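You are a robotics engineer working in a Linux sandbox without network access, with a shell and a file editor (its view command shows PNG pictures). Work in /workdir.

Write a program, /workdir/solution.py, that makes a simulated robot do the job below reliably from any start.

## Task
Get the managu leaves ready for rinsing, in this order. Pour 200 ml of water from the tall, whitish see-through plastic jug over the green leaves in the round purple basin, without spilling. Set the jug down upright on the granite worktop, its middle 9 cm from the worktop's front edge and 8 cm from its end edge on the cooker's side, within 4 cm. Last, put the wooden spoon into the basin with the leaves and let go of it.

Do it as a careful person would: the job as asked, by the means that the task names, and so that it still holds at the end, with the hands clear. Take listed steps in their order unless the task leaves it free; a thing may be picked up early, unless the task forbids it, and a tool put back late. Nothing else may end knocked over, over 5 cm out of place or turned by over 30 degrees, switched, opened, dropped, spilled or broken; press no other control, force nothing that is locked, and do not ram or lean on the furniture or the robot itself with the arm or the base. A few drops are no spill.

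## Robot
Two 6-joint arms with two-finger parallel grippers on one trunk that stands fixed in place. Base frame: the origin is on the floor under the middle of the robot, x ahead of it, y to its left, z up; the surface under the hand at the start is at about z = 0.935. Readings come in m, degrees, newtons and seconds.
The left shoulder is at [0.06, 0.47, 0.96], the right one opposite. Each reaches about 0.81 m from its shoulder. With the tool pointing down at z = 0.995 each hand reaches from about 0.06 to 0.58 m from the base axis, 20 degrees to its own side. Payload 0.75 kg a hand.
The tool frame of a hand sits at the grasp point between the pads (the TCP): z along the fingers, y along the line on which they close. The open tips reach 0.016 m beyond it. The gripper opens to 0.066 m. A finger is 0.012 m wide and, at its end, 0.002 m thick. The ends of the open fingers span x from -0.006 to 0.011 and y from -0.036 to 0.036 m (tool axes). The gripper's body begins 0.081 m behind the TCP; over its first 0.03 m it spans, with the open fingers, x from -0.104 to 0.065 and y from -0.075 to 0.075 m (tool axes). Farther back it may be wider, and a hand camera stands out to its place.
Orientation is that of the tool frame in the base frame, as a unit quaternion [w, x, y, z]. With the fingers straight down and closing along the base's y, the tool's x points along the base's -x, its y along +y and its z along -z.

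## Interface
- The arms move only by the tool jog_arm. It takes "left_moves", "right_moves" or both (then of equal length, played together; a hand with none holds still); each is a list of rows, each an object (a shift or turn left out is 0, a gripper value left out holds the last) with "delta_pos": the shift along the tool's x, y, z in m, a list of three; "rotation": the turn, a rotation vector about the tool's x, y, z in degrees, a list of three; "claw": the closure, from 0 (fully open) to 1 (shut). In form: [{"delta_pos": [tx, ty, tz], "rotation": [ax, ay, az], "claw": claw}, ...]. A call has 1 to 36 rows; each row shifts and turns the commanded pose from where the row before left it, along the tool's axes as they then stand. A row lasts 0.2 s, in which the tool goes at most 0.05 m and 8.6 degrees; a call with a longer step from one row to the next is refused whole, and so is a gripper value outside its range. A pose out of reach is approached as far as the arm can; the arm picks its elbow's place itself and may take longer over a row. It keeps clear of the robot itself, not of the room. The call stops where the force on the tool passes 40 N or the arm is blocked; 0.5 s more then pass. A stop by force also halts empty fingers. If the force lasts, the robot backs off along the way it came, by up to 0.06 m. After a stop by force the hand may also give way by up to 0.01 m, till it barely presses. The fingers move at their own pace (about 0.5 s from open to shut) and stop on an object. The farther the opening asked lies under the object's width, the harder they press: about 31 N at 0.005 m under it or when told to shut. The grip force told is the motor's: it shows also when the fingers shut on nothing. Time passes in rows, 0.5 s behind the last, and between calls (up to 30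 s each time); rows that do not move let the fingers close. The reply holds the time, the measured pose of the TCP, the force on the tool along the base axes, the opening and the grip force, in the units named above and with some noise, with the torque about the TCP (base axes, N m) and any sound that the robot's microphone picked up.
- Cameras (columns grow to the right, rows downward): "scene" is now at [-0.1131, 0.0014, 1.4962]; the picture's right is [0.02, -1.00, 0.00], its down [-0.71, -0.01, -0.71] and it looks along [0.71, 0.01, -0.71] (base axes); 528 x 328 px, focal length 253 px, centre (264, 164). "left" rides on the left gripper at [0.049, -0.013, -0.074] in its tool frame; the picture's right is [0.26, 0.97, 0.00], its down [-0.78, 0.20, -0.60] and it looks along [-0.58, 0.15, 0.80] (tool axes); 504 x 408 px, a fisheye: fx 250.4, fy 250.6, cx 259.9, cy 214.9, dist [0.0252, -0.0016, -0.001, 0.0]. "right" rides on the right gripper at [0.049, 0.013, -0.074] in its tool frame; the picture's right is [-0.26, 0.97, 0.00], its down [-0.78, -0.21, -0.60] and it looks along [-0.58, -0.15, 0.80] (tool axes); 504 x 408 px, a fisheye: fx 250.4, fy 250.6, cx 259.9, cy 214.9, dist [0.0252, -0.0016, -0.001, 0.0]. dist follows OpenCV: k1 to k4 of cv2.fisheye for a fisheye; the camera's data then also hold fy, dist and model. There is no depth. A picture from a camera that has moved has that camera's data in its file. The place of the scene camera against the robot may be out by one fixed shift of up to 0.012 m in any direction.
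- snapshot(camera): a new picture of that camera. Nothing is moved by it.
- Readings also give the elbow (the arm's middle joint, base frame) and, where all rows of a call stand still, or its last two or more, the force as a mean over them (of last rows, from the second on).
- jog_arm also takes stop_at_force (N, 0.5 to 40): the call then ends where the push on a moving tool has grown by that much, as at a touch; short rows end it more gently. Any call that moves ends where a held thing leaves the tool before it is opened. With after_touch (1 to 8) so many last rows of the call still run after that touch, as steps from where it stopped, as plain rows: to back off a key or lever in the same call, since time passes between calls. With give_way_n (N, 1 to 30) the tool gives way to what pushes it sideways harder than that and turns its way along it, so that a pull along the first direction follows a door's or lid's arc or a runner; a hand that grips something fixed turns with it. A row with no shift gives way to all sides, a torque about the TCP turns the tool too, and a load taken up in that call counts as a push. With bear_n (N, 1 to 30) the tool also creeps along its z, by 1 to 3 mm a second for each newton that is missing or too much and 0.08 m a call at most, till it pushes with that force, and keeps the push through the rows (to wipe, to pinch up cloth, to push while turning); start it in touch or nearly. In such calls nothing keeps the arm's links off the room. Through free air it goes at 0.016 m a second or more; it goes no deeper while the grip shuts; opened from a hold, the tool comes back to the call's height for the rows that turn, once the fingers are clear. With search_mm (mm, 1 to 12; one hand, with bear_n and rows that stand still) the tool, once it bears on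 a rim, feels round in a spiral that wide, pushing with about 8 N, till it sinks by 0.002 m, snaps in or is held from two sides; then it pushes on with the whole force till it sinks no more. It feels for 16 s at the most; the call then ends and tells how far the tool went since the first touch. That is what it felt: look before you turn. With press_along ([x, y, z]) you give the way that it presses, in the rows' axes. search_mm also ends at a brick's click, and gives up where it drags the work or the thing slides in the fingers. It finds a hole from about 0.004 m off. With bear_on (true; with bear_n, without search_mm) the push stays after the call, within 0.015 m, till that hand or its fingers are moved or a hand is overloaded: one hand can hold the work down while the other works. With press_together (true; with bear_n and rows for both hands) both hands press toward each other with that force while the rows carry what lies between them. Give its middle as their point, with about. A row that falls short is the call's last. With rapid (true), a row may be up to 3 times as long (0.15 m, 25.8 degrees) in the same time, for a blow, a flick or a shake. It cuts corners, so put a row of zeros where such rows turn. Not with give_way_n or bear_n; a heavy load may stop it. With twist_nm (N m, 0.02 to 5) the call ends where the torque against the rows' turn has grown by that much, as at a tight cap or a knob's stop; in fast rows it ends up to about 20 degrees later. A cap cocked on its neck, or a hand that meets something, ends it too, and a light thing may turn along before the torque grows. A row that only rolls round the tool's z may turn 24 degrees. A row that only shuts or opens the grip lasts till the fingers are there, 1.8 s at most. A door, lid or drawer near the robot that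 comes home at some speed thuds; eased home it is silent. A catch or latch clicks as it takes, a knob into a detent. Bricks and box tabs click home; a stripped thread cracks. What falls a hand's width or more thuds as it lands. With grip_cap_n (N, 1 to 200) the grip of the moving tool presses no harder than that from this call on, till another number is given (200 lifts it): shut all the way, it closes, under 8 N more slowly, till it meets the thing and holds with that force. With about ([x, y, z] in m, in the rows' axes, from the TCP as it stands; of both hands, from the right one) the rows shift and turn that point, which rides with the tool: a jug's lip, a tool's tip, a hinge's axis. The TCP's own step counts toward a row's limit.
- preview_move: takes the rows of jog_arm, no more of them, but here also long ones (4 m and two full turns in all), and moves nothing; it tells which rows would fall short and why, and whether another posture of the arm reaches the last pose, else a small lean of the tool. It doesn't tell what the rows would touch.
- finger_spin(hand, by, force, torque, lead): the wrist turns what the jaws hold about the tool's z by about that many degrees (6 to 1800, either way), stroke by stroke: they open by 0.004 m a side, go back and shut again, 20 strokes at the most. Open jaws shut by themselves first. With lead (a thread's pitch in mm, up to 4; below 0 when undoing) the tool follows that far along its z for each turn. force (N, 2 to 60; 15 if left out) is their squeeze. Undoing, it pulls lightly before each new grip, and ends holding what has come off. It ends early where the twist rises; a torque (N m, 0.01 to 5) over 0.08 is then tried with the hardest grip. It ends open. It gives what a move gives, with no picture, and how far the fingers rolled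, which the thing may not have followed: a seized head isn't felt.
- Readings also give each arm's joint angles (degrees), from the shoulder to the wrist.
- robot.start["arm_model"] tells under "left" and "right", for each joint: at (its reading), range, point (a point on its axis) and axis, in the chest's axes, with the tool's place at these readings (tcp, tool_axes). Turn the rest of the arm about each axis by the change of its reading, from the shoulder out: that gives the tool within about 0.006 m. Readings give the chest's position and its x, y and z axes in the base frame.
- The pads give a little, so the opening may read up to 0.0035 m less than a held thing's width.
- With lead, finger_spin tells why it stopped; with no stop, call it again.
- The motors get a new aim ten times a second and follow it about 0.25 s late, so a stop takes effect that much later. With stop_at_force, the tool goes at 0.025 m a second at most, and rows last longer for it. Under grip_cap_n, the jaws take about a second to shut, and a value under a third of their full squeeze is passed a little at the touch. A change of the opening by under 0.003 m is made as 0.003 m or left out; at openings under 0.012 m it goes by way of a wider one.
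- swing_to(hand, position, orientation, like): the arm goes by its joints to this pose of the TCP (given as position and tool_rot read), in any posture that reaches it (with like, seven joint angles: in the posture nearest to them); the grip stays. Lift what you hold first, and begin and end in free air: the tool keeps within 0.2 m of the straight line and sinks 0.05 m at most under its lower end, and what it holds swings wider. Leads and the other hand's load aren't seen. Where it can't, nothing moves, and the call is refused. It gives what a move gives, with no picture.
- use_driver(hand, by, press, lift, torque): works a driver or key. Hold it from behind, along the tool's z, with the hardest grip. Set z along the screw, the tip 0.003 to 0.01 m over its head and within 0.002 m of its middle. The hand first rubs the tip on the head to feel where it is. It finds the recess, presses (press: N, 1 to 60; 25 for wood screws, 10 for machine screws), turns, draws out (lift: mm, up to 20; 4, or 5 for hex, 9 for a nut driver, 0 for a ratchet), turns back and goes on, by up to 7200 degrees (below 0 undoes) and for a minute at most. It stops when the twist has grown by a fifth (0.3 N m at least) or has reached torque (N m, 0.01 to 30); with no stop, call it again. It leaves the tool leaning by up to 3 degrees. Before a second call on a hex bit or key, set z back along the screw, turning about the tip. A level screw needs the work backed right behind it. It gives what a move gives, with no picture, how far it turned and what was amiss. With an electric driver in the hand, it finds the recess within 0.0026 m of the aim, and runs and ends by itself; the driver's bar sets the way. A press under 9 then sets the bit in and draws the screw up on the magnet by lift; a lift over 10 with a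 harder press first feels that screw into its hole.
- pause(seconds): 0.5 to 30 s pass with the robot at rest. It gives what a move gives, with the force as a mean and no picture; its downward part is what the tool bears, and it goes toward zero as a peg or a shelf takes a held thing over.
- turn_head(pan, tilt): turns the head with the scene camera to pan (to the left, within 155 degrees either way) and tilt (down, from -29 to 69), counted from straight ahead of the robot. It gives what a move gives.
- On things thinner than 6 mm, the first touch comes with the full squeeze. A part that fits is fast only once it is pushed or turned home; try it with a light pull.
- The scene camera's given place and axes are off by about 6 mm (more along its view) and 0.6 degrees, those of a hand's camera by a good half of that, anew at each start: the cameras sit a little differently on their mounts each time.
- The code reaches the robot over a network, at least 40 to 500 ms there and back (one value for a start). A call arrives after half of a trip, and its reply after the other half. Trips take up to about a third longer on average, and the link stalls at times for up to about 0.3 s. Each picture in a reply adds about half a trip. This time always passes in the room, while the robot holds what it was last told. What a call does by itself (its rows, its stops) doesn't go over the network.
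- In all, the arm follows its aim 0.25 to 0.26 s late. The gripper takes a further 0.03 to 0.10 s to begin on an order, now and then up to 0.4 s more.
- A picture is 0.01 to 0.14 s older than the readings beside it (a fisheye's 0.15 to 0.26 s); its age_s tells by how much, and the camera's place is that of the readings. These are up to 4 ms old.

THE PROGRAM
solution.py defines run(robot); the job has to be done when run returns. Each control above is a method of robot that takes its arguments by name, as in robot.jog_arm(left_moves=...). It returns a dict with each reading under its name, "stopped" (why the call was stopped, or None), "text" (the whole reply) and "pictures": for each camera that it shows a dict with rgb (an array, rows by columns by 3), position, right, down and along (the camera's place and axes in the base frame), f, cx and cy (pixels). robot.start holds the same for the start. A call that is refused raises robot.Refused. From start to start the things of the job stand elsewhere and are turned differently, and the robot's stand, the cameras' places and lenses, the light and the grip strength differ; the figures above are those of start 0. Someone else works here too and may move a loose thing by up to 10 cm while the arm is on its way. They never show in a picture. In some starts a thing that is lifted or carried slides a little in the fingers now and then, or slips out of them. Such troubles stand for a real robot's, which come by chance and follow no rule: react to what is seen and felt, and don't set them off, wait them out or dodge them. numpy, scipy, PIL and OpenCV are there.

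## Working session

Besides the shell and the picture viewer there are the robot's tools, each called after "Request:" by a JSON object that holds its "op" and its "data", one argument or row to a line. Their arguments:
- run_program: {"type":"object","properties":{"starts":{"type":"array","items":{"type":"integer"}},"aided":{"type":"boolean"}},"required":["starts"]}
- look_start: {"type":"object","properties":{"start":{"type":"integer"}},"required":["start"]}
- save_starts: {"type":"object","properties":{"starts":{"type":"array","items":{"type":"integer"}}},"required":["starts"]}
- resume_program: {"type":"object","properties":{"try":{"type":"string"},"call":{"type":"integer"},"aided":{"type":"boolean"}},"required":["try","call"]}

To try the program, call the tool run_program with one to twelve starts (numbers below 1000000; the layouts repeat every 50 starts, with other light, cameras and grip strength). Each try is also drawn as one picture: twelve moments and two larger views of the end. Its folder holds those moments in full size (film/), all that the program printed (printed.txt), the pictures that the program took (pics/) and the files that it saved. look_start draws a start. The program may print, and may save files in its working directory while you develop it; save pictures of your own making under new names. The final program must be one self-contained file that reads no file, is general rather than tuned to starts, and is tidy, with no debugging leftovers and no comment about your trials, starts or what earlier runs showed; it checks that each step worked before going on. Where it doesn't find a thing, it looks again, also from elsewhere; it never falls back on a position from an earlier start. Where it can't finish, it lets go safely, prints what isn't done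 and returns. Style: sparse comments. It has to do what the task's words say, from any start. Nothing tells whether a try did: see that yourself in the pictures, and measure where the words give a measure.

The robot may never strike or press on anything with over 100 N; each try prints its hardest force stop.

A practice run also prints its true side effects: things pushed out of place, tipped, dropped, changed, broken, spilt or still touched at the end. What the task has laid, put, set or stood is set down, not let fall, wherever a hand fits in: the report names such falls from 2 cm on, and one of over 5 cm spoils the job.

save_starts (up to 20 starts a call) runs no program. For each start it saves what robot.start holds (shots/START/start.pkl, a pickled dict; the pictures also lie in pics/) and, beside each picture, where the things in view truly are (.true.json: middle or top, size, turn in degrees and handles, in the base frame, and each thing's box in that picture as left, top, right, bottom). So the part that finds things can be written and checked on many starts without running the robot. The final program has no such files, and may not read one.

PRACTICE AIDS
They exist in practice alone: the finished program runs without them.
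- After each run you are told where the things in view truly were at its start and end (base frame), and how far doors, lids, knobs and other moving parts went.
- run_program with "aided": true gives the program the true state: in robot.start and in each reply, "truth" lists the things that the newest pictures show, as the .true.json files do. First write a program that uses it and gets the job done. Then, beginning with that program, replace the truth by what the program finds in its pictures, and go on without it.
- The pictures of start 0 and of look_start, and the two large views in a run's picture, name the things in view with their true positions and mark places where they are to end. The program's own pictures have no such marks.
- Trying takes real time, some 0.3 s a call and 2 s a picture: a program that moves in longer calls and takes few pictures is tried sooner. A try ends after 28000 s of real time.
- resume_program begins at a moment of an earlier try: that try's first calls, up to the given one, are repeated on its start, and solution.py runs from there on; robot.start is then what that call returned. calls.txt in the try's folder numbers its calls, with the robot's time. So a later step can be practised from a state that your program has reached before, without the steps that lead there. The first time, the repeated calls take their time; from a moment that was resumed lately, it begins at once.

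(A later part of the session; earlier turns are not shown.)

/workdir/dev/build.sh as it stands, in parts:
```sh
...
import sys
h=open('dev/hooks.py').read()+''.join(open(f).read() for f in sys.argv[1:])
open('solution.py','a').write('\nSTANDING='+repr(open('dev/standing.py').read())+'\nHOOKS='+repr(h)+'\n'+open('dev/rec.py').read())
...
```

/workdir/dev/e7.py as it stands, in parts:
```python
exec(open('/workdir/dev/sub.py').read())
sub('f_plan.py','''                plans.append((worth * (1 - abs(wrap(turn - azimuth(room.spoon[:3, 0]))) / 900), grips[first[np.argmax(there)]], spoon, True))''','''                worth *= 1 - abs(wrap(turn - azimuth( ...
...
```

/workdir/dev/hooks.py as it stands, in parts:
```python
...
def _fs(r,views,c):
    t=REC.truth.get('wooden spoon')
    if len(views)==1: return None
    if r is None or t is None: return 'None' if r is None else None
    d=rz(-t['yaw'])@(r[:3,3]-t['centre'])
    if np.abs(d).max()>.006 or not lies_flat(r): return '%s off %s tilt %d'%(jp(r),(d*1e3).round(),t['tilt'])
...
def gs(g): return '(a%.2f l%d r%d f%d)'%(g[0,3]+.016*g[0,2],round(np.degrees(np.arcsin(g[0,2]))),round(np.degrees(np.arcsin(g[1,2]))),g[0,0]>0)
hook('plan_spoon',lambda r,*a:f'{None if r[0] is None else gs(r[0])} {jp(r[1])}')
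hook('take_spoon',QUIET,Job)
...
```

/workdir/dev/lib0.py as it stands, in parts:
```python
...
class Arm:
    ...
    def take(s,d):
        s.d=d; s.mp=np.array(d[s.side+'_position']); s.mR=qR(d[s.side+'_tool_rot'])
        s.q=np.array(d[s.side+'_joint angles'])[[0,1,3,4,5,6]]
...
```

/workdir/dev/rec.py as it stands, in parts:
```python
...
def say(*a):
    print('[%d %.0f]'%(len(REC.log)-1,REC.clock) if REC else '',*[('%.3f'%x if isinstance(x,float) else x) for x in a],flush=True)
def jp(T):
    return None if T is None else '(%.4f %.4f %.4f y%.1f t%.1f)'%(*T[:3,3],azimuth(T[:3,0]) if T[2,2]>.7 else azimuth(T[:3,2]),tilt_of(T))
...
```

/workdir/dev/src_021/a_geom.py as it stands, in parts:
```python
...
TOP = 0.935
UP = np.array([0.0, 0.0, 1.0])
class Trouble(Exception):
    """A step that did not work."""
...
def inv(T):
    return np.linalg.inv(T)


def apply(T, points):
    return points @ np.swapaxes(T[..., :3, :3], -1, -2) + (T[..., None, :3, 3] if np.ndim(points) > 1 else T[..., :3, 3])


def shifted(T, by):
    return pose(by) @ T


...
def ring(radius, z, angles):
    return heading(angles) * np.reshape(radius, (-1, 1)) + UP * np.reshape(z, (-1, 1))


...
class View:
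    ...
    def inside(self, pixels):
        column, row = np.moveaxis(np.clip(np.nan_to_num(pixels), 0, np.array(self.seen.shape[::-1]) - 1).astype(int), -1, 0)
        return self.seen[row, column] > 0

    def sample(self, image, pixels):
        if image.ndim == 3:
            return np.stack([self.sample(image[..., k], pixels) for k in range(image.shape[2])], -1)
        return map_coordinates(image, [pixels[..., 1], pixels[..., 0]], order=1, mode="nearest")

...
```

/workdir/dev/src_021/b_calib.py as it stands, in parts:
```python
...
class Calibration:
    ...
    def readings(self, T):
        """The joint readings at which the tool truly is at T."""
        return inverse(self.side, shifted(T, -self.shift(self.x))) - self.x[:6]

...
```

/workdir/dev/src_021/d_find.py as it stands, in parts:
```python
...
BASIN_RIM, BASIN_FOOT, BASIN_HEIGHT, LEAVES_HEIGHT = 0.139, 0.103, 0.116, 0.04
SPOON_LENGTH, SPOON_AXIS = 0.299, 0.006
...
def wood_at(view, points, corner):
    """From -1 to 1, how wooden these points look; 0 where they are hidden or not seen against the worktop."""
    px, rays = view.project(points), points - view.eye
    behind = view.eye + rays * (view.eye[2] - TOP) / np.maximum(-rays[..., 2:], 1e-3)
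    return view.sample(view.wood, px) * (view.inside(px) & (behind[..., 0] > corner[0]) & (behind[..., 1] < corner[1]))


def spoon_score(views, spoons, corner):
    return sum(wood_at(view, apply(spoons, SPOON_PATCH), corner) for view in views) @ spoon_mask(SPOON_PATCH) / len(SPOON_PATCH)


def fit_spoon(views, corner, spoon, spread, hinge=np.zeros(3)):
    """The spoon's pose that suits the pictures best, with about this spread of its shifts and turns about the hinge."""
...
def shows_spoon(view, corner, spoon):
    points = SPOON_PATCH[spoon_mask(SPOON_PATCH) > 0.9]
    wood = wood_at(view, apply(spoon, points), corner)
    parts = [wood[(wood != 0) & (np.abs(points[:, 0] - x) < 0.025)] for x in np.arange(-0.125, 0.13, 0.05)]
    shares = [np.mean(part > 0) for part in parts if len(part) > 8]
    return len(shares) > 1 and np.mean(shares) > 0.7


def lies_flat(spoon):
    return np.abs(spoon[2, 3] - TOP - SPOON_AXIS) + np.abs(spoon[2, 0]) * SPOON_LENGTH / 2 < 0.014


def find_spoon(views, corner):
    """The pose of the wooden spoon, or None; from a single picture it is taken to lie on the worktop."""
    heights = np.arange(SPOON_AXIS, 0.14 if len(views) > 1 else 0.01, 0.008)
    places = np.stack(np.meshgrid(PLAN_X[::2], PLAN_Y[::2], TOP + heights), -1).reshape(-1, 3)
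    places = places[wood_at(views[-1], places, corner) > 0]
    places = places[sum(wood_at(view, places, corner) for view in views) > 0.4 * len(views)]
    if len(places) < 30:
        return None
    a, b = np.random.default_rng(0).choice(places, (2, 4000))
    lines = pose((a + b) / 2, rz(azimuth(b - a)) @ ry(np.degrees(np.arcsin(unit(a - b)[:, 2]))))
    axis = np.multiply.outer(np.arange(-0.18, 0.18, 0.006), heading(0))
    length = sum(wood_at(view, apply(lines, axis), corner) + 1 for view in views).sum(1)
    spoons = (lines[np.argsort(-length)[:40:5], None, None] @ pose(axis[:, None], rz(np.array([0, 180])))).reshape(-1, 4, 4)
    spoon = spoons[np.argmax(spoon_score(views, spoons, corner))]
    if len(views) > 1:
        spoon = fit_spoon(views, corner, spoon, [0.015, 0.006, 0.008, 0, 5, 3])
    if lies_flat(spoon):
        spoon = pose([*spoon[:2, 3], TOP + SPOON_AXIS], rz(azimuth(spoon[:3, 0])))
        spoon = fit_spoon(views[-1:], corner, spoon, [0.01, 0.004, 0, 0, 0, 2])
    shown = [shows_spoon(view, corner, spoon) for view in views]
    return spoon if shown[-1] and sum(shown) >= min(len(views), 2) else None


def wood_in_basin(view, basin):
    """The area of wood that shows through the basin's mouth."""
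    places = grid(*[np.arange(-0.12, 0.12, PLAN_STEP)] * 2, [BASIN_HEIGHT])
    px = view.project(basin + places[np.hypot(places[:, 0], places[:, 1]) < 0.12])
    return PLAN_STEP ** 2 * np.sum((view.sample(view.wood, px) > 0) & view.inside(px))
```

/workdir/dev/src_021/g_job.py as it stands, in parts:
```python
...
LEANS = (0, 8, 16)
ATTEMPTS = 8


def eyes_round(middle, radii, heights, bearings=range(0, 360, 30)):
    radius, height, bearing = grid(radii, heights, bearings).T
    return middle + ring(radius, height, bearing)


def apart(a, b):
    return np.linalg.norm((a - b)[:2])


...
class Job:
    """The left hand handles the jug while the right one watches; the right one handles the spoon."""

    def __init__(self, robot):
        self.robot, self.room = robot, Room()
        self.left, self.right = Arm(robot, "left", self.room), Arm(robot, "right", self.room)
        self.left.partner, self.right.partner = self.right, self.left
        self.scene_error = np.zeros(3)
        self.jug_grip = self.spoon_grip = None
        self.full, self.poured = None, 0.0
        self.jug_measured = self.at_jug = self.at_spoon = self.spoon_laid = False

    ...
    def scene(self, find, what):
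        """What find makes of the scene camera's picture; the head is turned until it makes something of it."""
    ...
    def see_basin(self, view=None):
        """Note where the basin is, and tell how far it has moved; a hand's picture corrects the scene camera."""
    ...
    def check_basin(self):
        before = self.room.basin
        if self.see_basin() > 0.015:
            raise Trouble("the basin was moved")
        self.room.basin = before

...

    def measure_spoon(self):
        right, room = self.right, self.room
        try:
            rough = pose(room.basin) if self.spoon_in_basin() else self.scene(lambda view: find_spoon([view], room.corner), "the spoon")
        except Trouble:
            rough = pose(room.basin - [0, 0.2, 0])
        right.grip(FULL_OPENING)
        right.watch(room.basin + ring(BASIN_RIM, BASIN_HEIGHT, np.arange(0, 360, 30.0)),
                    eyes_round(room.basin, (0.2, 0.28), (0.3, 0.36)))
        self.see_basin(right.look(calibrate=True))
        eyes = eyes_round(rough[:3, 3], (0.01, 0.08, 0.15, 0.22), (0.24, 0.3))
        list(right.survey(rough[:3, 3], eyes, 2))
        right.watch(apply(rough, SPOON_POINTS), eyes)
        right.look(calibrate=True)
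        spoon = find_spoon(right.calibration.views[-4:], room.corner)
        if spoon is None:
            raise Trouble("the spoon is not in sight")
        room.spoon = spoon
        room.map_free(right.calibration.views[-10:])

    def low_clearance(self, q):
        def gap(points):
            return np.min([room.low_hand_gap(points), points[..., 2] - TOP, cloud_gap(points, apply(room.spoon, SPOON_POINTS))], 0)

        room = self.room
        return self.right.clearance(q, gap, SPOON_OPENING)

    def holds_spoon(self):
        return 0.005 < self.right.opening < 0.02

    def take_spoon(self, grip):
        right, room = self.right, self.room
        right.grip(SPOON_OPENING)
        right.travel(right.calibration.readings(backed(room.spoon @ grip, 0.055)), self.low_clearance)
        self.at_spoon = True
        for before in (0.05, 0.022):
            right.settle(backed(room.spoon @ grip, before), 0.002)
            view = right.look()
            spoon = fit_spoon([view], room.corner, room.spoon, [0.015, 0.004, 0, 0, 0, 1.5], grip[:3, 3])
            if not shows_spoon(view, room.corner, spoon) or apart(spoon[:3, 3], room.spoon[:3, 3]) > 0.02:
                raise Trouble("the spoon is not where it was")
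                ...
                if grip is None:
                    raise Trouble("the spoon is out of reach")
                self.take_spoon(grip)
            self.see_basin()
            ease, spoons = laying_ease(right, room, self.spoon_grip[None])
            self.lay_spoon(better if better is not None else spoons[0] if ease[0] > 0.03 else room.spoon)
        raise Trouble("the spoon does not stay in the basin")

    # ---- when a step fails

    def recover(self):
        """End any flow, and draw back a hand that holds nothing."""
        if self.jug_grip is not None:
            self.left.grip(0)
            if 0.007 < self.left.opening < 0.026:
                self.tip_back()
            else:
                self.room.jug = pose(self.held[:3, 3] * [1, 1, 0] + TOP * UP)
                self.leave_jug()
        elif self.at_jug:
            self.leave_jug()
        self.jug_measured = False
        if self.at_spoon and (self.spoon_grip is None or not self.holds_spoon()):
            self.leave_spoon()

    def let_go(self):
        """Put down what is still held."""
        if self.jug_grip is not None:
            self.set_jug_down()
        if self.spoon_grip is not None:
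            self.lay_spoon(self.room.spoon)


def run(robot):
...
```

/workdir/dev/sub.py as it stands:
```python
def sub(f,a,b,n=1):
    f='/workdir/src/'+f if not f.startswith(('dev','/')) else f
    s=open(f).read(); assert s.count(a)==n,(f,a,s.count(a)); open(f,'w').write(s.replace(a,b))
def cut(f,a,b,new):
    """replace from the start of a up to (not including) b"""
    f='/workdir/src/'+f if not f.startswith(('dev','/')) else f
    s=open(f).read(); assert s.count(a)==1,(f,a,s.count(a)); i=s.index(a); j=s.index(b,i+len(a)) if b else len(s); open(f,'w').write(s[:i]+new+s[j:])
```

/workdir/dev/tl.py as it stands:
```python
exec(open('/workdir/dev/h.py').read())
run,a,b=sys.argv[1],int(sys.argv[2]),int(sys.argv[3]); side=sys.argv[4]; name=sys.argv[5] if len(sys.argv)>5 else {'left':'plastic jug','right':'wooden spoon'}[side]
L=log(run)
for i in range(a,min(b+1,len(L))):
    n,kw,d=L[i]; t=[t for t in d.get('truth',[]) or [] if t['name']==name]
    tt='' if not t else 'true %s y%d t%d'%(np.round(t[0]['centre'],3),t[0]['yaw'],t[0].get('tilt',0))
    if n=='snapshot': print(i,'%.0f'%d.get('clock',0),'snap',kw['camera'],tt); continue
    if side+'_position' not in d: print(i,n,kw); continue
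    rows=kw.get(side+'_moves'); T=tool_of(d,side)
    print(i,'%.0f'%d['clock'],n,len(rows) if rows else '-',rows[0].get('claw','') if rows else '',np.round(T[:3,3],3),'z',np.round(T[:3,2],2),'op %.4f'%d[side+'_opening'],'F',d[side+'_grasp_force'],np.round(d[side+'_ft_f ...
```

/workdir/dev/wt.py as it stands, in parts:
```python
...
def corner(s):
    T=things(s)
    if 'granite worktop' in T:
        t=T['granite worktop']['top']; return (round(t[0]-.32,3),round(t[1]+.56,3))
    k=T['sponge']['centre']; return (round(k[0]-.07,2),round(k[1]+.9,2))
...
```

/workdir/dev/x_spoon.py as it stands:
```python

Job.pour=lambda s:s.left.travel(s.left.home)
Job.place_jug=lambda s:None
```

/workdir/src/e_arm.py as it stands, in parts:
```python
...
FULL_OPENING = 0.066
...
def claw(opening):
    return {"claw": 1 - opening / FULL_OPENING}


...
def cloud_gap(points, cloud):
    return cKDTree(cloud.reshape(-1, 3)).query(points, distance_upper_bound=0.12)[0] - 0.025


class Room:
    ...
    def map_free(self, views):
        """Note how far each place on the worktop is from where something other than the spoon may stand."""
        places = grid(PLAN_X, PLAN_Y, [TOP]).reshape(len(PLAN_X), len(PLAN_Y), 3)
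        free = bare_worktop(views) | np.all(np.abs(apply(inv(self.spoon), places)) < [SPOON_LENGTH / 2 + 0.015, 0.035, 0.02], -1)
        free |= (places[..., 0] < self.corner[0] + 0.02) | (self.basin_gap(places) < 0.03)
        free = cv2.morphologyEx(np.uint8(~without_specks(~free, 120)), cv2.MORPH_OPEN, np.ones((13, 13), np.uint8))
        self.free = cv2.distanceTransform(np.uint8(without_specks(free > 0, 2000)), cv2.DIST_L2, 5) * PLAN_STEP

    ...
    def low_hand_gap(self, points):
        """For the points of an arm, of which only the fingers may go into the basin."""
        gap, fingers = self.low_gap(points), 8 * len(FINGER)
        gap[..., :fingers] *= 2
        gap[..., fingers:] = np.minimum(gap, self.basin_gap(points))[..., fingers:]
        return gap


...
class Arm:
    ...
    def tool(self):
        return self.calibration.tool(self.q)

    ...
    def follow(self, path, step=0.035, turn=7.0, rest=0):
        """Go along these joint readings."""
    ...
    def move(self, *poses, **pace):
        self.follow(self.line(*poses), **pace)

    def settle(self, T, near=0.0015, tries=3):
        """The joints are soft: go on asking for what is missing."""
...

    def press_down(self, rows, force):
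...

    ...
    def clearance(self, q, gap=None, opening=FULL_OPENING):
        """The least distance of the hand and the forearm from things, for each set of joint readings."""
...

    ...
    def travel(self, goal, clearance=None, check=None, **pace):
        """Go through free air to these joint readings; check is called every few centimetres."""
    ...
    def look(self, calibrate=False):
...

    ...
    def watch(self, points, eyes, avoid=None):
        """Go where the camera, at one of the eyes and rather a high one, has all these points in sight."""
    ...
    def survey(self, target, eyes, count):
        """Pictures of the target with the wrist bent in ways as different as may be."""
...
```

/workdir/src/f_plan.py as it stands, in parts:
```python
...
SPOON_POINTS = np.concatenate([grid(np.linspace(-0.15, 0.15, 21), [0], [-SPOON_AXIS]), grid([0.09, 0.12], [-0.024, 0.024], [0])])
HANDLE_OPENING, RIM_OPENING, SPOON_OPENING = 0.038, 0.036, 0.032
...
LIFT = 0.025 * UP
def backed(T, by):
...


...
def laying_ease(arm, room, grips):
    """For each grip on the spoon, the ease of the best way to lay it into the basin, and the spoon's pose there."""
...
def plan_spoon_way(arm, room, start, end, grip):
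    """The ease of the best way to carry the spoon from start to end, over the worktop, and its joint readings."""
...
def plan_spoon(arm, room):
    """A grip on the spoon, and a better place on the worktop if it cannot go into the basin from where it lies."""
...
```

```bash
cd /workdir; cat > /tmp/e.py <<'E'
exec(open('/workdir/dev/sub.py').read())
cut('g_job.py','    def measure_spoon(self):','    # ---- when a step fails','''    def measure_spoon(self):
        right, room = self.right, self.room
        places = [[0.04, -0.21, 0], [0, 0, 0], [0.1, -0.3, 0], [-0.05, -0.15, 0]][int(self.spoon_in_basin()):]
        right.grip(FULL_OPENING)
        right.watch(room.basin + ring(BASIN_RIM, BASIN_HEIGHT, np.arange(0, 360, 30.0)),
                    eyes_round(room.basin, (0.2, 0.28), (0.3, 0.36)))
        self.see_basin(right.look(calibrate=True))
        views = right.calibration.views
        for place in room.basin + places:
            list(right.survey(place, eyes_round(place, *SPOON_EYES), 2))
            spoon = find_spoon(views[-3:], room.corner)
            if spoon is not None:
                right.watch(apply(spoon, SPOON_POINTS), eyes_round(spoon[:3, 3], *SPOON_EYES))
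                right.look(calibrate=True)
                spoon = find_spoon(views[-4:], room.corner)
            if spoon is not None:
                room.spoon = spoon
                return room.map_free(views[-10:])
        raise Trouble("the spoon is not in sight")

    def choose_hand(self):
        """The grip on the spoon, and the place on the worktop where it has to go first, if any."""
        for self.hand in (self.right, self.left):
            grip, better = plan_spoon(self.hand, self.room)
            if grip is not None:
                return grip, better
            self.hand.travel(self.hand.home)
        raise Trouble("the spoon is out of reach")

    def low_clearance(self, q):
        def gap(points):
            return np.min([room.low_hand_gap(points), points[..., 2] - TOP, cloud_gap(points, apply(room.spoon, SPOON_POINTS))], 0)

        room = self.room
        return self.hand.clearance(q, gap, SPOON_OPENING)

    def holds_spoon(self):
        return 0.005 < self.hand.opening < 0.02

    def take_spoon(self, grip):
        hand, room = self.hand, self.room
        hand.grip(SPOON_OPENING)
        hand.travel(hand.calibration.readings(backed(room.spoon @ grip, 0.055)), self.low_clearance)
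        self.at_spoon = True
        for before in (0.05, 0.022):
            hand.settle(backed(room.spoon @ grip, before), 0.002)
            view = hand.look()
            spoon = fit_spoon([view], room.corner, room.spoon, [0.015, 0.004, 0, 0, 0, 1.5], grip[:3, 3])
            if not shows_spoon(view, room.corner, spoon) or apart(spoon[:3, 3], room.spoon[:3, 3]) > 0.025:
                raise Trouble("the spoon is not where it was")
            room.spoon = spoon
        take, self.spoon_laid = room.spoon @ grip, False
        if lies_flat(room.spoon):
            hand.move(shifted(take, (0.006 + SPOON_OPENING / 2 * abs(take[2, 1])) * UP), step=0.005)
            hand.press_down([{}] * 7 + [claw(0.02)] * 6 + [claw(0.014)] * 6 + [claw(0)] * 4, 3)
        else:
            hand.settle(backed(take, -np.clip(backed(take, -0.016)[2, 3] - TOP, 0, 0.008)), 0.002)
            hand.grip(0)
        self.spoon_grip = grip if lies_flat(room.spoon) else inv(room.spoon) @ hand.tool
        hand.settle(shifted(take, LIFT), 0.008)
        if not self.holds_spoon():
            raise Trouble("the fingers missed the spoon")

    def lay_spoon(self, spoon):
        hand, room = self.hand, self.room
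        ease, path = plan_spoon_way(hand, room, hand.tool @ inv(self.spoon_grip), shifted(spoon, LIFT), self.spoon_grip)
        if ease < 0:
            raise Trouble("there is no free way for the spoon")
        hand.follow(path, step=0.018, turn=5)
        hand.settle(shifted(spoon, 0.02 * UP) @ self.spoon_grip, 0.003)
        self.check_basin()
        hand.move(shifted(spoon, (-0.001 if lies_flat(spoon) else 0.005) * UP) @ self.spoon_grip, step=0.005, rest=3)
        if not self.holds_spoon():
            raise Trouble("the spoon slipped out of the fingers")
        room.spoon, self.spoon_laid = spoon, True
        self.leave_spoon()

    def leave_spoon(self):
        hand = self.hand
        hand.grip(0.026)
        self.spoon_grip = None
        hand.settle(backed(hand.tool, 0.05), 0.015)
        self.at_spoon = False
        hand.travel(hand.home, self.low_clearance)

    def spoon_in_basin(self):
        self.see_basin()
        return self.scene(lambda view: wood_in_basin(view, self.room.basin), "the basin") > 8e-4

    def put_spoon_in(self):
        """A spoon that has fallen into the basin is taken again and laid down properly."""
        room = self.room
        for _ in range(4):
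            better = None
            if self.spoon_grip is None:
                for arm in (self.left, self.right):
                    arm.travel(arm.home)
                if self.spoon_laid and self.spoon_in_basin():
                    return
                self.measure_spoon()
                grip, better = self.choose_hand()
                self.take_spoon(grip)
            self.see_basin()
            ease, spoons = laying_ease(self.hand, room, self.spoon_grip[None])
            self.lay_spoon(better if better is not None else spoons[0] if ease[0] > 0.03 else room.spoon)
        raise Trouble("the spoon does not stay in the basin")

''')
sub('g_job.py','''        if self.at_spoon and (self.spoon_grip is None or not self.holds_spoon()):
''','''        if self.spoon_grip is not None:
            self.hand.grip(0)
        if self.at_spoon and (self.spoon_grip is None or not self.holds_spoon()):
''')
sub('g_job.py','''        self.scene_error = np.zeros(3)
''','''        self.hand, self.scene_error = self.right, np.zeros(3)
''')
sub('g_job.py','''ATTEMPTS = 8
''','''SPOON_EYES = (0.01, 0.08, 0.15, 0.22), (0.24, 0.3)
ATTEMPTS = 8
''')
sub('g_job.py','"""The left hand handles the jug while the right one watches; the right one handles the spoon."""','"""The left hand handles the jug while the right one watches; the spoon goes to the hand that reaches it."""')
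sub('d_find.py','''    return view.sample(view.wood, px) * (view.inside(px) & (behind[..., 0] > corner[0]) & (behind[..., 1] < corner[1]))
''','''    on_worktop = (corner[0] < behind[..., 0]) & (behind[..., 0] < corner[0] + 0.55) & (behind[..., 1] < corner[1])
    return view.sample(view.wood, px) * (view.inside(px) & on_worktop)
''')
sub('d_find.py','''    """The pose of the wooden spoon, or None; from a single picture it is taken to lie on the worktop."""
    heights = np.arange(SPOON_AXIS, 0.14 if len(views) > 1 else 0.01, 0.008)
''','''    """The pose of the wooden spoon in pictures from several places, or None."""
    heights = np.arange(SPOON_AXIS, 0.14, 0.008)
''')
sub('d_find.py','''    spoon = spoons[np.argmax(spoon_score(views, spoons, corner))]
    if len(views) > 1:
        spoon = fit_spoon(views, corner, spoon, [0.015, 0.006, 0.008, 0, 5, 3])
''','''    spoon = fit_spoon(views, corner, spoons[np.argmax(spoon_score(views, spoons, corner))], [0.015, 0.006, 0.008, 0, 5, 3])
''')
sub('d_find.py','sum(shown) >= min(len(views), 2)','sum(shown) >= 2')
sub('dev/hooks.py',"    if len(views)==1: return None\n","    if len(views)==3: return 'None (3)' if r is None else None\n")
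sub('dev/hooks.py',"lambda r,*a:f'{None if r[0] is None else gs(r[0])} {jp(r[1])}')","lambda r,arm,*a:f'{arm.side[0]} {None if r[0] is None else gs(r[0])} {jp(r[1])}')")
E
python3 /tmp/e.py
cat > dev/x_drop.py <<'E'

_lay=Job.lay_spoon; DROPS=[]
def _lay2(s,spoon):
    if DROPS or lies_flat(spoon): return _lay(s,spoon)
    DROPS.append(1); f=np.random.default_rng(int(1e4*s.room.basin[0])).integers(22,36)
    ease,path=plan_spoon_way(s.hand,s.room,s.hand.tool@inv(s.spoon_grip),shifted(spoon,LIFT),s.spoon_grip)
    s.hand.follow(path[:f],step=.018,turn=5); s.hand.grip(.03); say('test drop at',f); raise Trouble('test')
Job.lay_spoon=_lay2
E
dev/build.sh dev/x_spoon.py dev/x_drop.py
```

```text
1879 solution.py
```

Request:
{"op": "run_program", "data": {
  "starts": [6,11,21,9],
  "aided": true
}}

```text
start 6: the program ran to its end; ended at 228 s after 99 calls; force stops 0; side effects: wooden spoon was dropped, not set down; wooden spoon was let fall 12 cm into its place; picture: runs/022_start6/film.png
truly, at the start (base frame, m): plastic jug middle [0.55, 0.307, 1.041], turned -89.0 degrees; purple basin middle [0.474, 0.047, 0.993], turned -180.0 degrees; granite worktop top [0.61, -0.18, 0.935], turned -180.0 degrees; wooden spoon middle [0.571, -0.22, 0.943], turned -5.0 degrees; sponge middle [0.36, -0.52, 0.951]; enamel mug middle [0.4, -0.4, 0.975], turned -140.0 degrees; cereal bowl middle [0.41, -0.66, 0.969], turned -180.0 degrees; enamel mug middle [0.53, -0.38, 0.975], turned -60.0 degrees; kettle switch middle [0.583, -0.647, 0.973], turned to 0.0 degrees (shut 0.0, open 14.0); kettle lid middle [0.681, -0.595, 1.15], turned to -0.0 degrees (shut 0.0, open 82.0); kettle middle [0.68, -0.623, 1.049], turned -90.0 degrees
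truly, at the end (base frame, m): plastic jug middle [0.55, 0.307, 1.041], turned -89.0 degrees; purple basin middle [0.475, 0.048, 0.993], turned -180.0 degrees; granite worktop top [0.61, -0.18, 0.935], turned -180.0 degrees; wooden spoon middle [0.453, 0.032, 1.022], turned 36.0 degrees; sponge middle [0.36, -0.52, 0.951]; enamel mug middle [0.4, -0.4, 0.975], turned -140.0 degrees; cereal bowl middle [0.41, -0.66, 0.969], turned -180.0 degrees; enamel mug middle [0.53, -0.38, 0.975], turned -60.0 degrees; kettle switch middle [0.583, -0.647, 0.973], turned to 0.0 degrees (shut 0.0, open 14.0); kettle lid middle [0.681, -0.595, 1.15], turned to -0.0 degrees (shut 0.0, open 82.0); kettle middle [0.68, -0.623, 1.049], turned -90.0 degrees
truly, parts that move: kettle switch turns from 0 (shut) to 14 (open) degrees: 0 at the start, 0 to 0 on the way, 0 at the end; kettle lid turns from 0 (shut) to 82 (open) degrees: -0 at the start, -0 to -0 on the way, -0 at the end; top counter drawer slides from 0 (shut) to 400 (open) mm: 0 at the start, 0 to 0 on the way, 0 at the end
[24 52] find_jug (0.5467 0.2875 0.9366 y-89.7 t0.3) need0 true(0.550 0.290 0.935 y-89 t0) water 324
[27 60] look_round corner [0.288 0.39 ] L [ 4. -1. -1.] R [ 0. -0. -1.  1.]
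[42 92] plan_spoon r (a-0.01 l30 r0 f0) None
[57 136] NOTE heard thud
[57 136] test drop at 31
Setback: test.
[66 149] wood_in_basin 28.6 cm2
[76 172] find_spoon (0.4237 0.0145 1.0264 y5.3 t20.7) off [-3. -1.  0.] tilt 25
[76 172] plan_spoon r (a0.01 l50 r9 f1) None
[95 225] lay_spoon b36 roll -15
[99 227] wood_in_basin 45.9 cm2
Done: about 0 ml poured, the jug at its place, the spoon in the basin.
[99 227] end cpu 47.704

start 11: the program ran to its end; ended at 220 s after 100 calls; force stops 0; side effects: none; picture: runs/022_start11/film.png
truly, at the start (base frame, m): plastic jug middle [0.476, 0.254, 1.041], turned -72.0 degrees; purple basin middle [0.474, -0.003, 0.993], turned -180.0 degrees; granite worktop top [0.61, -0.23, 0.935], turned -180.0 degrees; wooden spoon middle [0.407, -0.244, 0.943], turned 176.0 degrees; enamel mug middle [0.4, -0.45, 0.975], turned -140.0 degrees; sponge middle [0.36, -0.57, 0.951]; enamel mug middle [0.53, -0.43, 0.975], turned -60.0 degrees; cereal bowl middle [0.41, -0.71, 0.969], turned -180.0 degrees; kettle switch middle [0.583, -0.697, 0.973], turned to 0.0 degrees (shut 0.0, open 14.0); kettle lid middle [0.681, -0.645, 1.15], turned to -0.0 degrees (shut 0.0, open 82.0); small burner cap middle [0.451, 0.738, 0.83], turned 180.0 degrees; kettle middle [0.68, -0.673, 1.049], turned -90.0 degrees; front right ring knob middle [0.317, 0.69, 0.767], turned to 0.0 degrees (shut 0.0, open 160.0)
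truly, at the end (base frame, m): plastic jug middle [0.476, 0.254, 1.041], turned -72.0 degrees; purple basin middle [0.474, -0.003, 0.993], turned 180.0 degrees; granite worktop top [0.61, -0.23, 0.935], turned -180.0 degrees; wooden spoon middle [0.481, -0.032, 1.023], turned 125.0 degrees; enamel mug middle [0.4, -0.45, 0.975], turned -140.0 degrees; sponge middle [0.36, -0.57, 0.951]; enamel mug middle [0.53, -0.43, 0.975], turned -60.0 degrees; cereal bowl middle [0.41, -0.71, 0.969], turned -180.0 degrees; kettle switch middle [0.583, -0.697, 0.973], turned to 0.0 degrees (shut 0.0, open 14.0); kettle lid middle [0.681, -0.645, 1.15], turned to -0.0 degrees (shut 0.0, open 82.0)
truly, parts that move: kettle switch turns from 0 (shut) to 14 (open) degrees: 0 at the start, 0 to 0 on the way, 0 at the end; kettle lid turns from 0 (shut) to 82 (open) degrees: -0 at the start, -0 to -0 on the way, -0 at the end; front right ring knob turns from 0 (shut) to 160 (open) degrees: 0 at the start, 0 to 0 on the way, 0 at the end; top counter drawer slides from 0 (shut) to 400 (open) mm: 0 at the start, 0 to 0 on the way, 0 at the end
[24 47] find_jug (0.4908 0.2371 0.9326 y-70.9 t0.4) need0 true(0.481 0.238 0.935 y-72 t0) water None
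[28 59] look_round corner [0.302 0.336] L [-3. -1. -1.] R [-0. -2. -1.  5.]
[43 93] plan_spoon r (a-0.01 l20 r0 f1) None
[58 130] test drop at 25
Setback: test.
[76 159] plan_spoon r (a-0.11 l10 r-14 f0) None
[96 218] lay_spoon b120 roll -15
[100 220] wood_in_basin 46.4 cm2
Done: about 0 ml poured, the jug at its place, the spoon in the basin.
[100 220] end cpu 57.026

start 21: the program ran to its end; ended at 252 s after 101 calls; force stops 0; side effects: none; picture: runs/022_start21/film.png
truly, at the start (base frame, m): plastic jug middle [0.556, 0.266, 1.041], turned -169.0 degrees; purple basin middle [0.402, -0.022, 0.993], turned -170.0 degrees; granite worktop top [0.61, -0.23, 0.935], turned -180.0 degrees; wooden spoon middle [0.51, -0.293, 0.943], turned -4.0 degrees; enamel mug middle [0.4, -0.45, 0.975], turned -140.0 degrees; sponge middle [0.36, -0.57, 0.951]; enamel mug middle [0.53, -0.43, 0.975], turned -60.0 degrees; cereal bowl middle [0.41, -0.71, 0.969], turned -180.0 degrees; kettle switch middle [0.583, -0.697, 0.973], turned to 0.0 degrees (shut 0.0, open 14.0); kettle lid middle [0.681, -0.645, 1.15], turned to -0.0 degrees (shut 0.0, open 82.0); small burner cap middle [0.451, 0.738, 0.83], turned 180.0 degrees
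truly, at the end (base frame, m): plastic jug middle [0.556, 0.266, 1.041], turned -169.0 degrees; purple basin middle [0.402, -0.022, 0.993], turned -170.0 degrees; granite worktop top [0.61, -0.23, 0.935], turned -180.0 degrees; wooden spoon middle [0.355, -0.039, 1.027], turned 11.0 degrees; enamel mug middle [0.4, -0.45, 0.975], turned -140.0 degrees; sponge middle [0.36, -0.57, 0.951]; enamel mug middle [0.53, -0.43, 0.975], turned -60.0 degrees; cereal bowl middle [0.41, -0.71, 0.969], turned -180.0 degrees; kettle switch middle [0.583, -0.697, 0.973], turned to 0.0 degrees (shut 0.0, open 14.0); kettle lid middle [0.681, -0.645, 1.15], turned to -0.0 degrees (shut 0.0, open 82.0); small burner cap middle [0.451, 0.738, 0.83], turned 180.0 degrees; front right ring knob middle [0.317, 0.69, 0.767], turned to 0.0 degrees (shut 0.0, open 160.0)
truly, parts that move: kettle switch turns from 0 (shut) to 14 (open) degrees: 0 at the start, 0 to 0 on the way, 0 at the end; kettle lid turns from 0 (shut) to 82 (open) degrees: -0 at the start, -0 to -0 on the way, -0 at the end; top counter drawer slides from 0 (shut) to 400 (open) mm: 0 at the start, 0 to 0 on the way, 0 at the end; front right ring knob turns from 0 (shut) to 160 (open) degrees: 0 at the start, 0 to 0 on the way, 0 at the end
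[24 52] find_jug (0.5373 0.2620 0.9391 y-169.3 t0.1) need0 true(0.540 0.263 0.935 y-169 t0) water 303
[27 59] look_round corner [0.292 0.34 ] L [ 3.  2. -4.] R [-1.  2.  0. -3.]
[42 96] plan_spoon r (a-0.01 l30 r0 f1) None
[56 147] test drop at 27
Setback: test.
[64 162] wood_in_basin 23.6 cm2
[74 187] find_spoon (0.4214 -0.1082 1.0578 y7.3 t0.1) off [ 4.  0. -1.] tilt 2
[74 187] plan_spoon r (a0.01 l20 r0 f0) None
[97 249] lay_spoon b12 roll 15
[101 251] wood_in_basin 31.0 cm2
Done: about 0 ml poured, the jug at its place, the spoon in the basin.
[101 251] end cpu 64.770

start 9: the program ran to its end; ended at 242 s after 105 calls; force stops 0; side effects: wooden spoon was dropped, not set down; wooden spoon was let fall 11 cm into its place; picture: runs/022_start9/film.png
truly, at the start (base frame, m): plastic jug middle [0.482, 0.253, 1.041], turned -124.0 degrees; purple basin middle [0.423, -0.049, 0.993], turned -99.0 degrees; wooden spoon middle [0.45, -0.3, 0.943], turned 180.0 degrees; enamel mug middle [0.4, -0.45, 0.975], turned -140.0 degrees; sponge middle [0.36, -0.57, 0.951]; enamel mug middle [0.53, -0.43, 0.975], turned -60.0 degrees; cereal bowl middle [0.41, -0.71, 0.969], turned -180.0 degrees; kettle switch middle [0.583, -0.697, 0.973], turned to 0.0 degrees (shut 0.0, open 14.0); kettle lid middle [0.681, -0.645, 1.15], turned to -0.0 degrees (shut 0.0, open 82.0); small burner cap middle [0.451, 0.738, 0.83], turned 180.0 degrees; front right ring knob middle [0.317, 0.69, 0.767], turned to 0.0 degrees (shut 0.0, open 160.0); kettle middle [0.68, -0.673, 1.049], turned -90.0 degrees
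truly, at the end (base frame, m): plastic jug middle [0.482, 0.253, 1.041], turned -124.0 degrees; purple basin middle [0.423, -0.049, 0.993], turned -99.0 degrees; wooden spoon middle [0.45, -0.079, 1.024], turned 144.0 degrees; enamel mug middle [0.4, -0.45, 0.975], turned -140.0 degrees; sponge middle [0.36, -0.57, 0.951]; enamel mug middle [0.53, -0.43, 0.975], turned -60.0 degrees; cereal bowl middle [0.41, -0.71, 0.969], turned -180.0 degrees; kettle switch middle [0.583, -0.697, 0.973], turned to 0.0 degrees (shut 0.0, open 14.0); kettle lid middle [0.681, -0.645, 1.15], turned to -0.0 degrees (shut 0.0, open 82.0); small burner cap middle [0.451, 0.738, 0.83], turned 180.0 degrees; front right ring knob middle [0.317, 0.69, 0.767], turned to 0.0 degrees (shut 0.0, open 160.0)
truly, parts that move: kettle switch turns from 0 (shut) to 14 (open) degrees: 0 at the start, 0 to 0 on the way, 0 at the end; kettle lid turns from 0 (shut) to 82 (open) degrees: -0 at the start, -0 to -0 on the way, -0 at the end; front right ring knob turns from 0 (shut) to 160 (open) degrees: 0 at the start, 0 to 0 on the way, 0 at the end; top counter drawer slides from 0 (shut) to 400 (open) mm: 0 at the start, 0 to 0 on the way, 0 at the end
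[24 48] find_jug (0.4759 0.2380 0.9385 y-123.5 t0.3) need0 true(0.473 0.239 0.935 y-124 t0) water None
[28 61] look_round corner [0.3   0.336] L [-4. -1. -3.] R [-0. -1.  2. -1.]
[43 94] plan_spoon r (a0.03 l10 r0 f0) None
[60 145] test drop at 34
Setback: test.
[68 158] wood_in_basin 40.3 cm2
[78 183] find_spoon (0.4311 -0.0995 1.0251 y139.8 t17.9) off [-7.  1.  1.] tilt 22
[78 183] plan_spoon r (a0.03 l10 r-14 f0) None
[101 240] lay_spoon b144 roll 0
[105 241] wood_in_basin 46.4 cm2
Done: about 0 ml poured, the jug at its place, the spoon in the basin.
[105 241] end cpu 61.203
```

```bash
cd /workdir; python3 dev/tl.py 022_start6 55 99 right | grep -v snap | cut -c1-190;  python3 dev/tl.py 022_start9 86 105 right | grep -v snap | cut -c1-190
```

```text
56 133 jog_arm 28  [0.416 0.002 1.16 ] z [ 0.45  0.48 -0.75] op 0.0099 F 33.2 [-16. -22. -17.]   true [0.405 0.007 1.153] y10 t25
57 136 jog_arm 3 0.5454545454545454 [0.415 0.002 1.159] z [ 0.44  0.48 -0.76] op 0.0299 F 0.0 [1. 1. 1.]  thud true [0.427 0.016 1.026] y5 t25
58 137 jog_arm 3 1.0 [0.415 0.002 1.159] z [ 0.44  0.48 -0.76] op 0.0000 F 25.3 [4. 6. 6.]   true [0.427 0.016 1.026] y5 t24
59 139 jog_arm 3 0.6060606060606061 [0.415 0.003 1.159] z [ 0.44  0.48 -0.75] op 0.0260 F 0.1 [10. 13. 12.]   true [0.427 0.016 1.026] y5 t25
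60 142 jog_arm 9  [ 0.398 -0.014  1.183] z [ 0.44  0.48 -0.76] op 0.0260 F 0.0 [16. 22. 16.]   true [0.427 0.016 1.026] y6 t25
61 143 jog_arm 2  [ 0.392 -0.022  1.194] z [ 0.44  0.48 -0.76] op 0.0260 F 0.1 [16. 22. 17.]   true [0.427 0.016 1.026] y6 t25
62 147 jog_arm 17  [ 0.302 -0.477  1.157] z [ 0.01  0.04 -1.  ] op 0.0260 F 0.0 [13. -0. 10.]   true [0.427 0.016 1.026] y6 t25
63 148 jog_arm -  [ 0.302 -0.478  1.157] z [ 0.01  0.04 -1.  ] op 0.0260 F 0.0 [12.  1.  9.]   true [0.427 0.016 1.026] y6 t25
64 149 jog_arm 1  [ 0.299 -0.471  1.157] z [-0.01  0.01 -1.  ] op 0.0260 F 0.1 [10. -1.  4.]   true [0.427 0.016 1.026] y6 t25
67 152 jog_arm 3 0.0 [ 0.299 -0.471  1.157] z [-0.01  0.01 -1.  ] op 0.0660 F 0.0 [-4.  1. -5.]   true [0.427 0.016 1.026] y6 t25
68 156 jog_arm 16  [ 0.372 -0.172  1.228] z [ 0.25  0.76 -0.6 ] op 0.0660 F 0.1 [-11.  -6. -10.]   true [0.427 0.016 1.026] y6 t25
71 161 jog_arm 10  [ 0.488 -0.15   1.155] z [-0.1   0.71 -0.7 ] op 0.0660 F 0.0 [-27.  -9. -16.]   true [0.427 0.016 1.026] y6 t25
73 166 jog_arm 15  [ 0.406 -0.024  1.12 ] z [ 0.27  0.3  -0.92] op 0.0660 F 0.0 [-17. -25. -17.]   true [0.427 0.016 1.026] y6 t25
75 172 jog_arm 11  [ 0.297 -0.083  1.25 ] z [ 0.33  0.48 -0.82] op 0.0660 F 0.1 [11. 17. 20.]   true [0.427 0.016 1.026] y6 t25
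77 184 jog_arm 3 0.5151515151515151 [ 0.296 -0.084  1.25 ] z [ 0.33  0.48 -0.82] op 0.0320 F 0.1 [7. 9. 7.]   true [0.427 0.016 1.026] y6 t25
78 191 jog_arm 33  [ 0.399 -0.002  1.091] z [ 0.48  0.18 -0.86] op 0.0320 F 0.0 [-14. -27. -15.]   true [0.427 0.016 1.026] y6 t25
79 193 jog_arm 5  [0.402 0.004 1.079] z [ 0.48  0.17 -0.86] op 0.0320 F 0.0 [-1. -1.  4.]   true [0.427 0.016 1.026] y6 t25
80 194 jog_arm 1  [0.403 0.003 1.076] z [ 0.48  0.16 -0.86] op 0.0320 F 0.1 [3. 6. 8.]   true [0.427 0.016 1.026] y6 t25
82 196 jog_arm 6  [0.415 0.007 1.054] z [ 0.47  0.17 -0.87] op 0.0320 F 0.0 [2. 6. 8.]   true [0.427 0.016 1.026] y6 t25
83 197 jog_arm 1  [0.415 0.007 1.05 ] z [ 0.47  0.17 -0.87] op 0.0320 F 0.0 [3. 7. 8.]   true [0.427 0.016 1.025] y6 t25
85 200 jog_arm 6  [0.429 0.011 1.026] z [ 0.47  0.16 -0.87] op 0.0320 F 0.0 [-6. -7.  2.]   true [0.444 0.016 1.021] y4 t22
86 202 jog_arm 3 1.0 [0.43  0.013 1.026] z [ 0.48  0.17 -0.86] op 0.0104 F 33.1 [ 6. 11. 12.]   true [0.445 0.016 1.021] y3 t22
87 204 jog_arm 7  [0.427 0.009 1.054] z [ 0.47  0.16 -0.87] op 0.0101 F 32.7 [-16. -27. -14.]   true [0.442 0.012 1.048] y5 t22
89 209 jog_arm 18  [0.435 0.016 1.051] z [ 0.4   0.27 -0.87] op 0.0101 F 32.6 [-18. -25. -10.]   true [0.447 0.027 1.046] y36 t23
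90 210 jog_arm 1  [0.438 0.017 1.045] z [ 0.4   0.27 -0.87] op 0.0101 F 32.6 [-18. -26. -11.]   true [0.451 0.028 1.04 ] y35 t23
92 213 jog_arm 8  [0.441 0.02  1.026] z [ 0.41  0.28 -0.87] op 0.0101 F 32.7 [16. 26. 15.]   true [0.453 0.031 1.021] y36 t22
93 215 jog_arm 3 0.6060606060606061 [0.441 0.02  1.026] z [ 0.41  0.28 -0.87] op 0.0260 F 0.0 [6. 9. 5.]   true [0.453 0.032 1.022] y36 t21
94 218 jog_arm 9  [0.424 0.006 1.055] z [ 0.4   0.27 -0.88] op 0.0260 F 0.1 [19. 27.  9.]   true [0.453 0.032 1.022] y36 t21
95 225 jog_arm 34  [ 0.298 -0.477  1.16 ] z [ 0.    0.03 -1.  ] op 0.0260 F 0.0 [13. -0. 11.]   true [0.453 0.032 1.022] y36 t21
96 226 jog_arm -  [ 0.298 -0.477  1.16 ] z [ 0.    0.03 -1.  ] op 0.0260 F 0.1 [12. -0.  8.]   true [0.453 0.032 1.022] y36 t21
97 227 jog_arm 1  [ 0.298 -0.472  1.159] z [-0.    0.01 -1.  ] op 0.0260 F 0.1 [11. -1. 12.]   true [0.453 0.032 1.022] y36 t21
86 212 jog_arm 1  [ 0.394 -0.08   1.043] z [ 0.27  0.15 -0.95] op 0.0321 F 0.2 [ -8. -11.  -5.]   true [ 0.426 -0.094  1.024] y139 t23
88 215 jog_arm 6  [ 0.404 -0.074  1.024] z [ 0.28  0.16 -0.95] op 0.0321 F 0.0 [1. 4. 8.]   true [ 0.426 -0.094  1.024] y139 t26
89 216 jog_arm 1  [ 0.403 -0.076  1.013] z [ 0.27  0.16 -0.95] op 0.0321 F 0.1 [2. 5. 4.]   true [ 0.426 -0.094  1.024] y139 t26
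90 217 jog_arm 1  [ 0.402 -0.078  1.014] z [ 0.26  0.15 -0.95] op 0.0321 F 0.0 [-12. -15.  -8.]   true [ 0.426 -0.094  1.024] y139 t27
91 218 jog_arm 3 1.0 [ 0.402 -0.078  1.015] z [ 0.26  0.15 -0.95] op 0.0081 F 28.2 [ -9. -12.  -0.]   true [ 0.424 -0.097  1.024] y139 t27
92 220 jog_arm 7  [ 0.403 -0.078  1.042] z [ 0.27  0.15 -0.95] op 0.0078 F 28.0 [ -8. -12. -10.]   true [ 0.425 -0.098  1.052] y139 t29
94 224 jog_arm 14  [ 0.427 -0.062  1.056] z [ 0.27  0.15 -0.95] op 0.0078 F 28.1 [4. 4. 7.]   true [ 0.45  -0.079  1.066] y144 t30
95 226 jog_arm 5  [ 0.429 -0.061  1.034] z [ 0.27  0.12 -0.96] op 0.0078 F 27.8 [3. 3. 7.]   true [ 0.451 -0.078  1.045] y144 t29
97 229 jog_arm 8  [ 0.427 -0.061  1.015] z [ 0.26  0.11 -0.96] op 0.0078 F 27.9 [-1. -2.  2.]   true [ 0.45  -0.079  1.025] y144 t28
98 230 jog_arm 3 0.6060606060606061 [ 0.428 -0.061  1.015] z [ 0.26  0.11 -0.96] op 0.0257 F 0.1 [0. 1. 3.]   true [ 0.45  -0.079  1.024] y144 t30
99 232 jog_arm 9  [ 0.416 -0.064  1.046] z [ 0.24  0.08 -0.97] op 0.0257 F 0.0 [ -5.  -7. -10.]   true [ 0.45  -0.079  1.024] y144 t31
100 234 jog_arm 5  [ 0.414 -0.064  1.059] z [ 0.24  0.1  -0.96] op 0.0257 F 0.0 [ 0. -0. -8.]   true [ 0.45  -0.079  1.024] y144 t31
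101 240 jog_arm 24  [ 0.301 -0.476  1.16 ] z [ 0.02  0.04 -1.  ] op 0.0257 F 0.0 [13.  0. 10.]   true [ 0.45  -0.079  1.024] y144 t31
102 240 jog_arm -  [ 0.3   -0.477  1.16 ] z [ 0.02  0.04 -1.  ] op 0.0257 F 0.0 [11. -0.  8.]   true [ 0.45  -0.079  1.024] y144 t31
103 241 jog_arm 1  [ 0.297 -0.471  1.16 ] z [ 0.  0. -1.] op 0.0257 F 0.0 [ 0. -1. -1.]   true [ 0.45  -0.079  1.024] y144 t31
```

```bash
cd /workdir; cat > solution.py <<'E'
import numpy as np
from scipy.spatial.transform import Rotation
def run(robot):
    d=robot.start
    def go(v,n):
        nonlocal d
        w,*xyz=d['right_tool_rot']; R=Rotation.from_quat([*xyz,w]).as_matrix()
        d=robot.jog_arm(right_moves=[{'delta_pos':(R.T@np.array(v)/n).tolist()}]*n+[{}]*3)
        print(d['right_position'],d['stopped'],[t['centre'] for t in d['truth'] if t['name']=='wooden spoon'])
    go([0,0,.1],10); go([0,0,-.1],10); go([0,0,1.03-d['right_position'][2]],6)
    d=robot.jog_arm(right_moves=[{'claw':.6}]*3); go([-.04,-.02,.1],10)
E
head -90 runs/022_start6/calls.txt | tail -5 | cut -c1-120
```

```text
86 201.6 s jog_arm
87 203.8 s jog_arm
88 204.0 s snapshot
89 209.2 s jog_arm
90 210.1 s jog_arm
```

Request:
{"op": "resume_program", "data": {
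  "try": "022_start6",
  "call": 87,
  "aided": true
}}

```text
start 6: the program ran to its end; ended at 216 s after 5 calls; force stops 0; side effects: wooden spoon was dropped, not set down; wooden spoon was let fall 12 cm into its place; picture: runs/023_start6/film.png
truly, at the start (base frame, m): plastic jug middle [0.55, 0.307, 1.041], turned -89.0 degrees; purple basin middle [0.474, 0.047, 0.993], turned -180.0 degrees; granite worktop top [0.61, -0.18, 0.935], turned -180.0 degrees; wooden spoon middle [0.571, -0.22, 0.943], turned -5.0 degrees; sponge middle [0.36, -0.52, 0.951]; enamel mug middle [0.4, -0.4, 0.975], turned -140.0 degrees; cereal bowl middle [0.41, -0.66, 0.969], turned -180.0 degrees; enamel mug middle [0.53, -0.38, 0.975], turned -60.0 degrees; kettle switch middle [0.583, -0.647, 0.973], turned to 0.0 degrees (shut 0.0, open 14.0); kettle lid middle [0.681, -0.595, 1.15], turned to -0.0 degrees (shut 0.0, open 82.0); kettle middle [0.68, -0.623, 1.049], turned -90.0 degrees
truly, at the end (base frame, m): plastic jug middle [0.55, 0.307, 1.041], turned -89.0 degrees; purple basin middle [0.465, 0.036, 0.993], turned 178.0 degrees; wooden spoon middle [0.437, 0.011, 1.022], turned 4.0 degrees; cutlery caddy middle [0.71, -0.118, 1.007], turned -180.0 degrees; oven mitt middle [0.725, 0.057, 0.954]; enamel mug middle [0.4, -0.4, 0.975], turned -140.0 degrees; enamel mug middle [0.53, -0.38, 0.975], turned -60.0 degrees
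truly, parts that move: kettle switch turns from 0 (shut) to 14 (open) degrees: 0 at the start, 0 to 0 on the way, 0 at the end; kettle lid turns from 0 (shut) to 82 (open) degrees: -0 at the start, -0 to -0 on the way, -0 at the end; top counter drawer slides from 0 (shut) to 400 (open) mm: 0 at the start, 0 to 0 on the way, 0 at the end
[0.4255, 0.0073, 1.0931] None [[0.441, 0.011, 1.088]]
[0.4275, 0.0104, 1.0277] None [[0.442, 0.014, 1.022]]
[0.4276, 0.0096, 1.0272] None [[0.442, 0.014, 1.022]]
[0.3885, -0.0056, 1.0737] None [[0.437, 0.011, 1.022]]
```

```bash
cd /workdir; sed -i 's/    go(\[0,0,.1\],10); go(\[0,0,-.1\],10); go(\[0,0,1.03-d\[.right_position.\]\[2\]\],6)/    go([-.02,-.03,.13],12); go([-.02,-.17,0],12); go([.02,.17,0],12); go([.02,.03,-.1],10); go([0,0,1.03-d["right_position"][2]],6)/; s/go(\[-.04,-.02,.1\],10)/go([-.02,-.02,.06],6); go([-.02,-.05,.08],6)/' solution.py; tail -3 solution.py
```

```text
        print(d['right_position'],d['stopped'],[t['centre'] for t in d['truth'] if t['name']=='wooden spoon'])
    go([-.02,-.03,.13],12); go([-.02,-.17,0],12); go([.02,.17,0],12); go([.02,.03,-.1],10); go([0,0,1.03-d["right_position"][2]],6)
    d=robot.jog_arm(right_moves=[{'claw':.6}]*3); go([-.02,-.02,.06],6); go([-.02,-.05,.08],6)
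```

Request:
{"op": "resume_program", "data": {
  "try": "022_start6",
  "call": 87,
  "aided": true
}}

```text
start 6: the program ran to its end; ended at 226 s after 8 calls; force stops 0; side effects: wooden spoon was dropped, not set down; wooden spoon was let fall 12 cm into its place; picture: runs/024_start6/film.png
truly, at the start (base frame, m): plastic jug middle [0.55, 0.307, 1.041], turned -89.0 degrees; purple basin middle [0.474, 0.047, 0.993], turned -180.0 degrees; granite worktop top [0.61, -0.18, 0.935], turned -180.0 degrees; wooden spoon middle [0.571, -0.22, 0.943], turned -5.0 degrees; sponge middle [0.36, -0.52, 0.951]; enamel mug middle [0.4, -0.4, 0.975], turned -140.0 degrees; cereal bowl middle [0.41, -0.66, 0.969], turned -180.0 degrees; enamel mug middle [0.53, -0.38, 0.975], turned -60.0 degrees; kettle switch middle [0.583, -0.647, 0.973], turned to 0.0 degrees (shut 0.0, open 14.0); kettle lid middle [0.681, -0.595, 1.15], turned to -0.0 degrees (shut 0.0, open 82.0); kettle middle [0.68, -0.623, 1.049], turned -90.0 degrees
truly, at the end (base frame, m): plastic jug middle [0.55, 0.307, 1.041], turned -89.0 degrees; purple basin middle [0.489, 0.022, 0.993], turned 177.0 degrees; granite worktop top [0.61, -0.18, 0.935], turned -180.0 degrees; wooden spoon middle [0.45, 0.021, 1.023], turned 6.0 degrees; small plastic cup middle [0.646, -0.11, 0.986], turned 180.0 degrees; cutlery caddy middle [0.71, -0.118, 1.007], turned -180.0 degrees; enamel mug middle [0.4, -0.4, 0.975], turned -140.0 degrees; enamel mug middle [0.53, -0.38, 0.975], turned -60.0 degrees; oven mitt middle [0.725, 0.057, 0.954]
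truly, parts that move: kettle switch turns from 0 (shut) to 14 (open) degrees: 0 at the start, 0 to 0 on the way, 0 at the end; kettle lid turns from 0 (shut) to 82 (open) degrees: -0 at the start, -0 to -0 on the way, -0 at the end
[0.4145, -0.008, 1.1236] None [[0.43, -0.004, 1.118]]
[0.3967, -0.1737, 1.1142] None [[0.412, -0.171, 1.108]]
[0.4134, -0.0093, 1.1253] None [[0.429, -0.005, 1.12]]
[0.4341, 0.0206, 1.0286] None [[0.449, 0.024, 1.023]]
[0.4342, 0.0205, 1.0285] None [[0.449, 0.024, 1.023]]
[0.4178, 0.0028, 1.0615] None [[0.45, 0.021, 1.023]]
[0.3952, -0.048, 1.1472] None [[0.45, 0.021, 1.023]]
```

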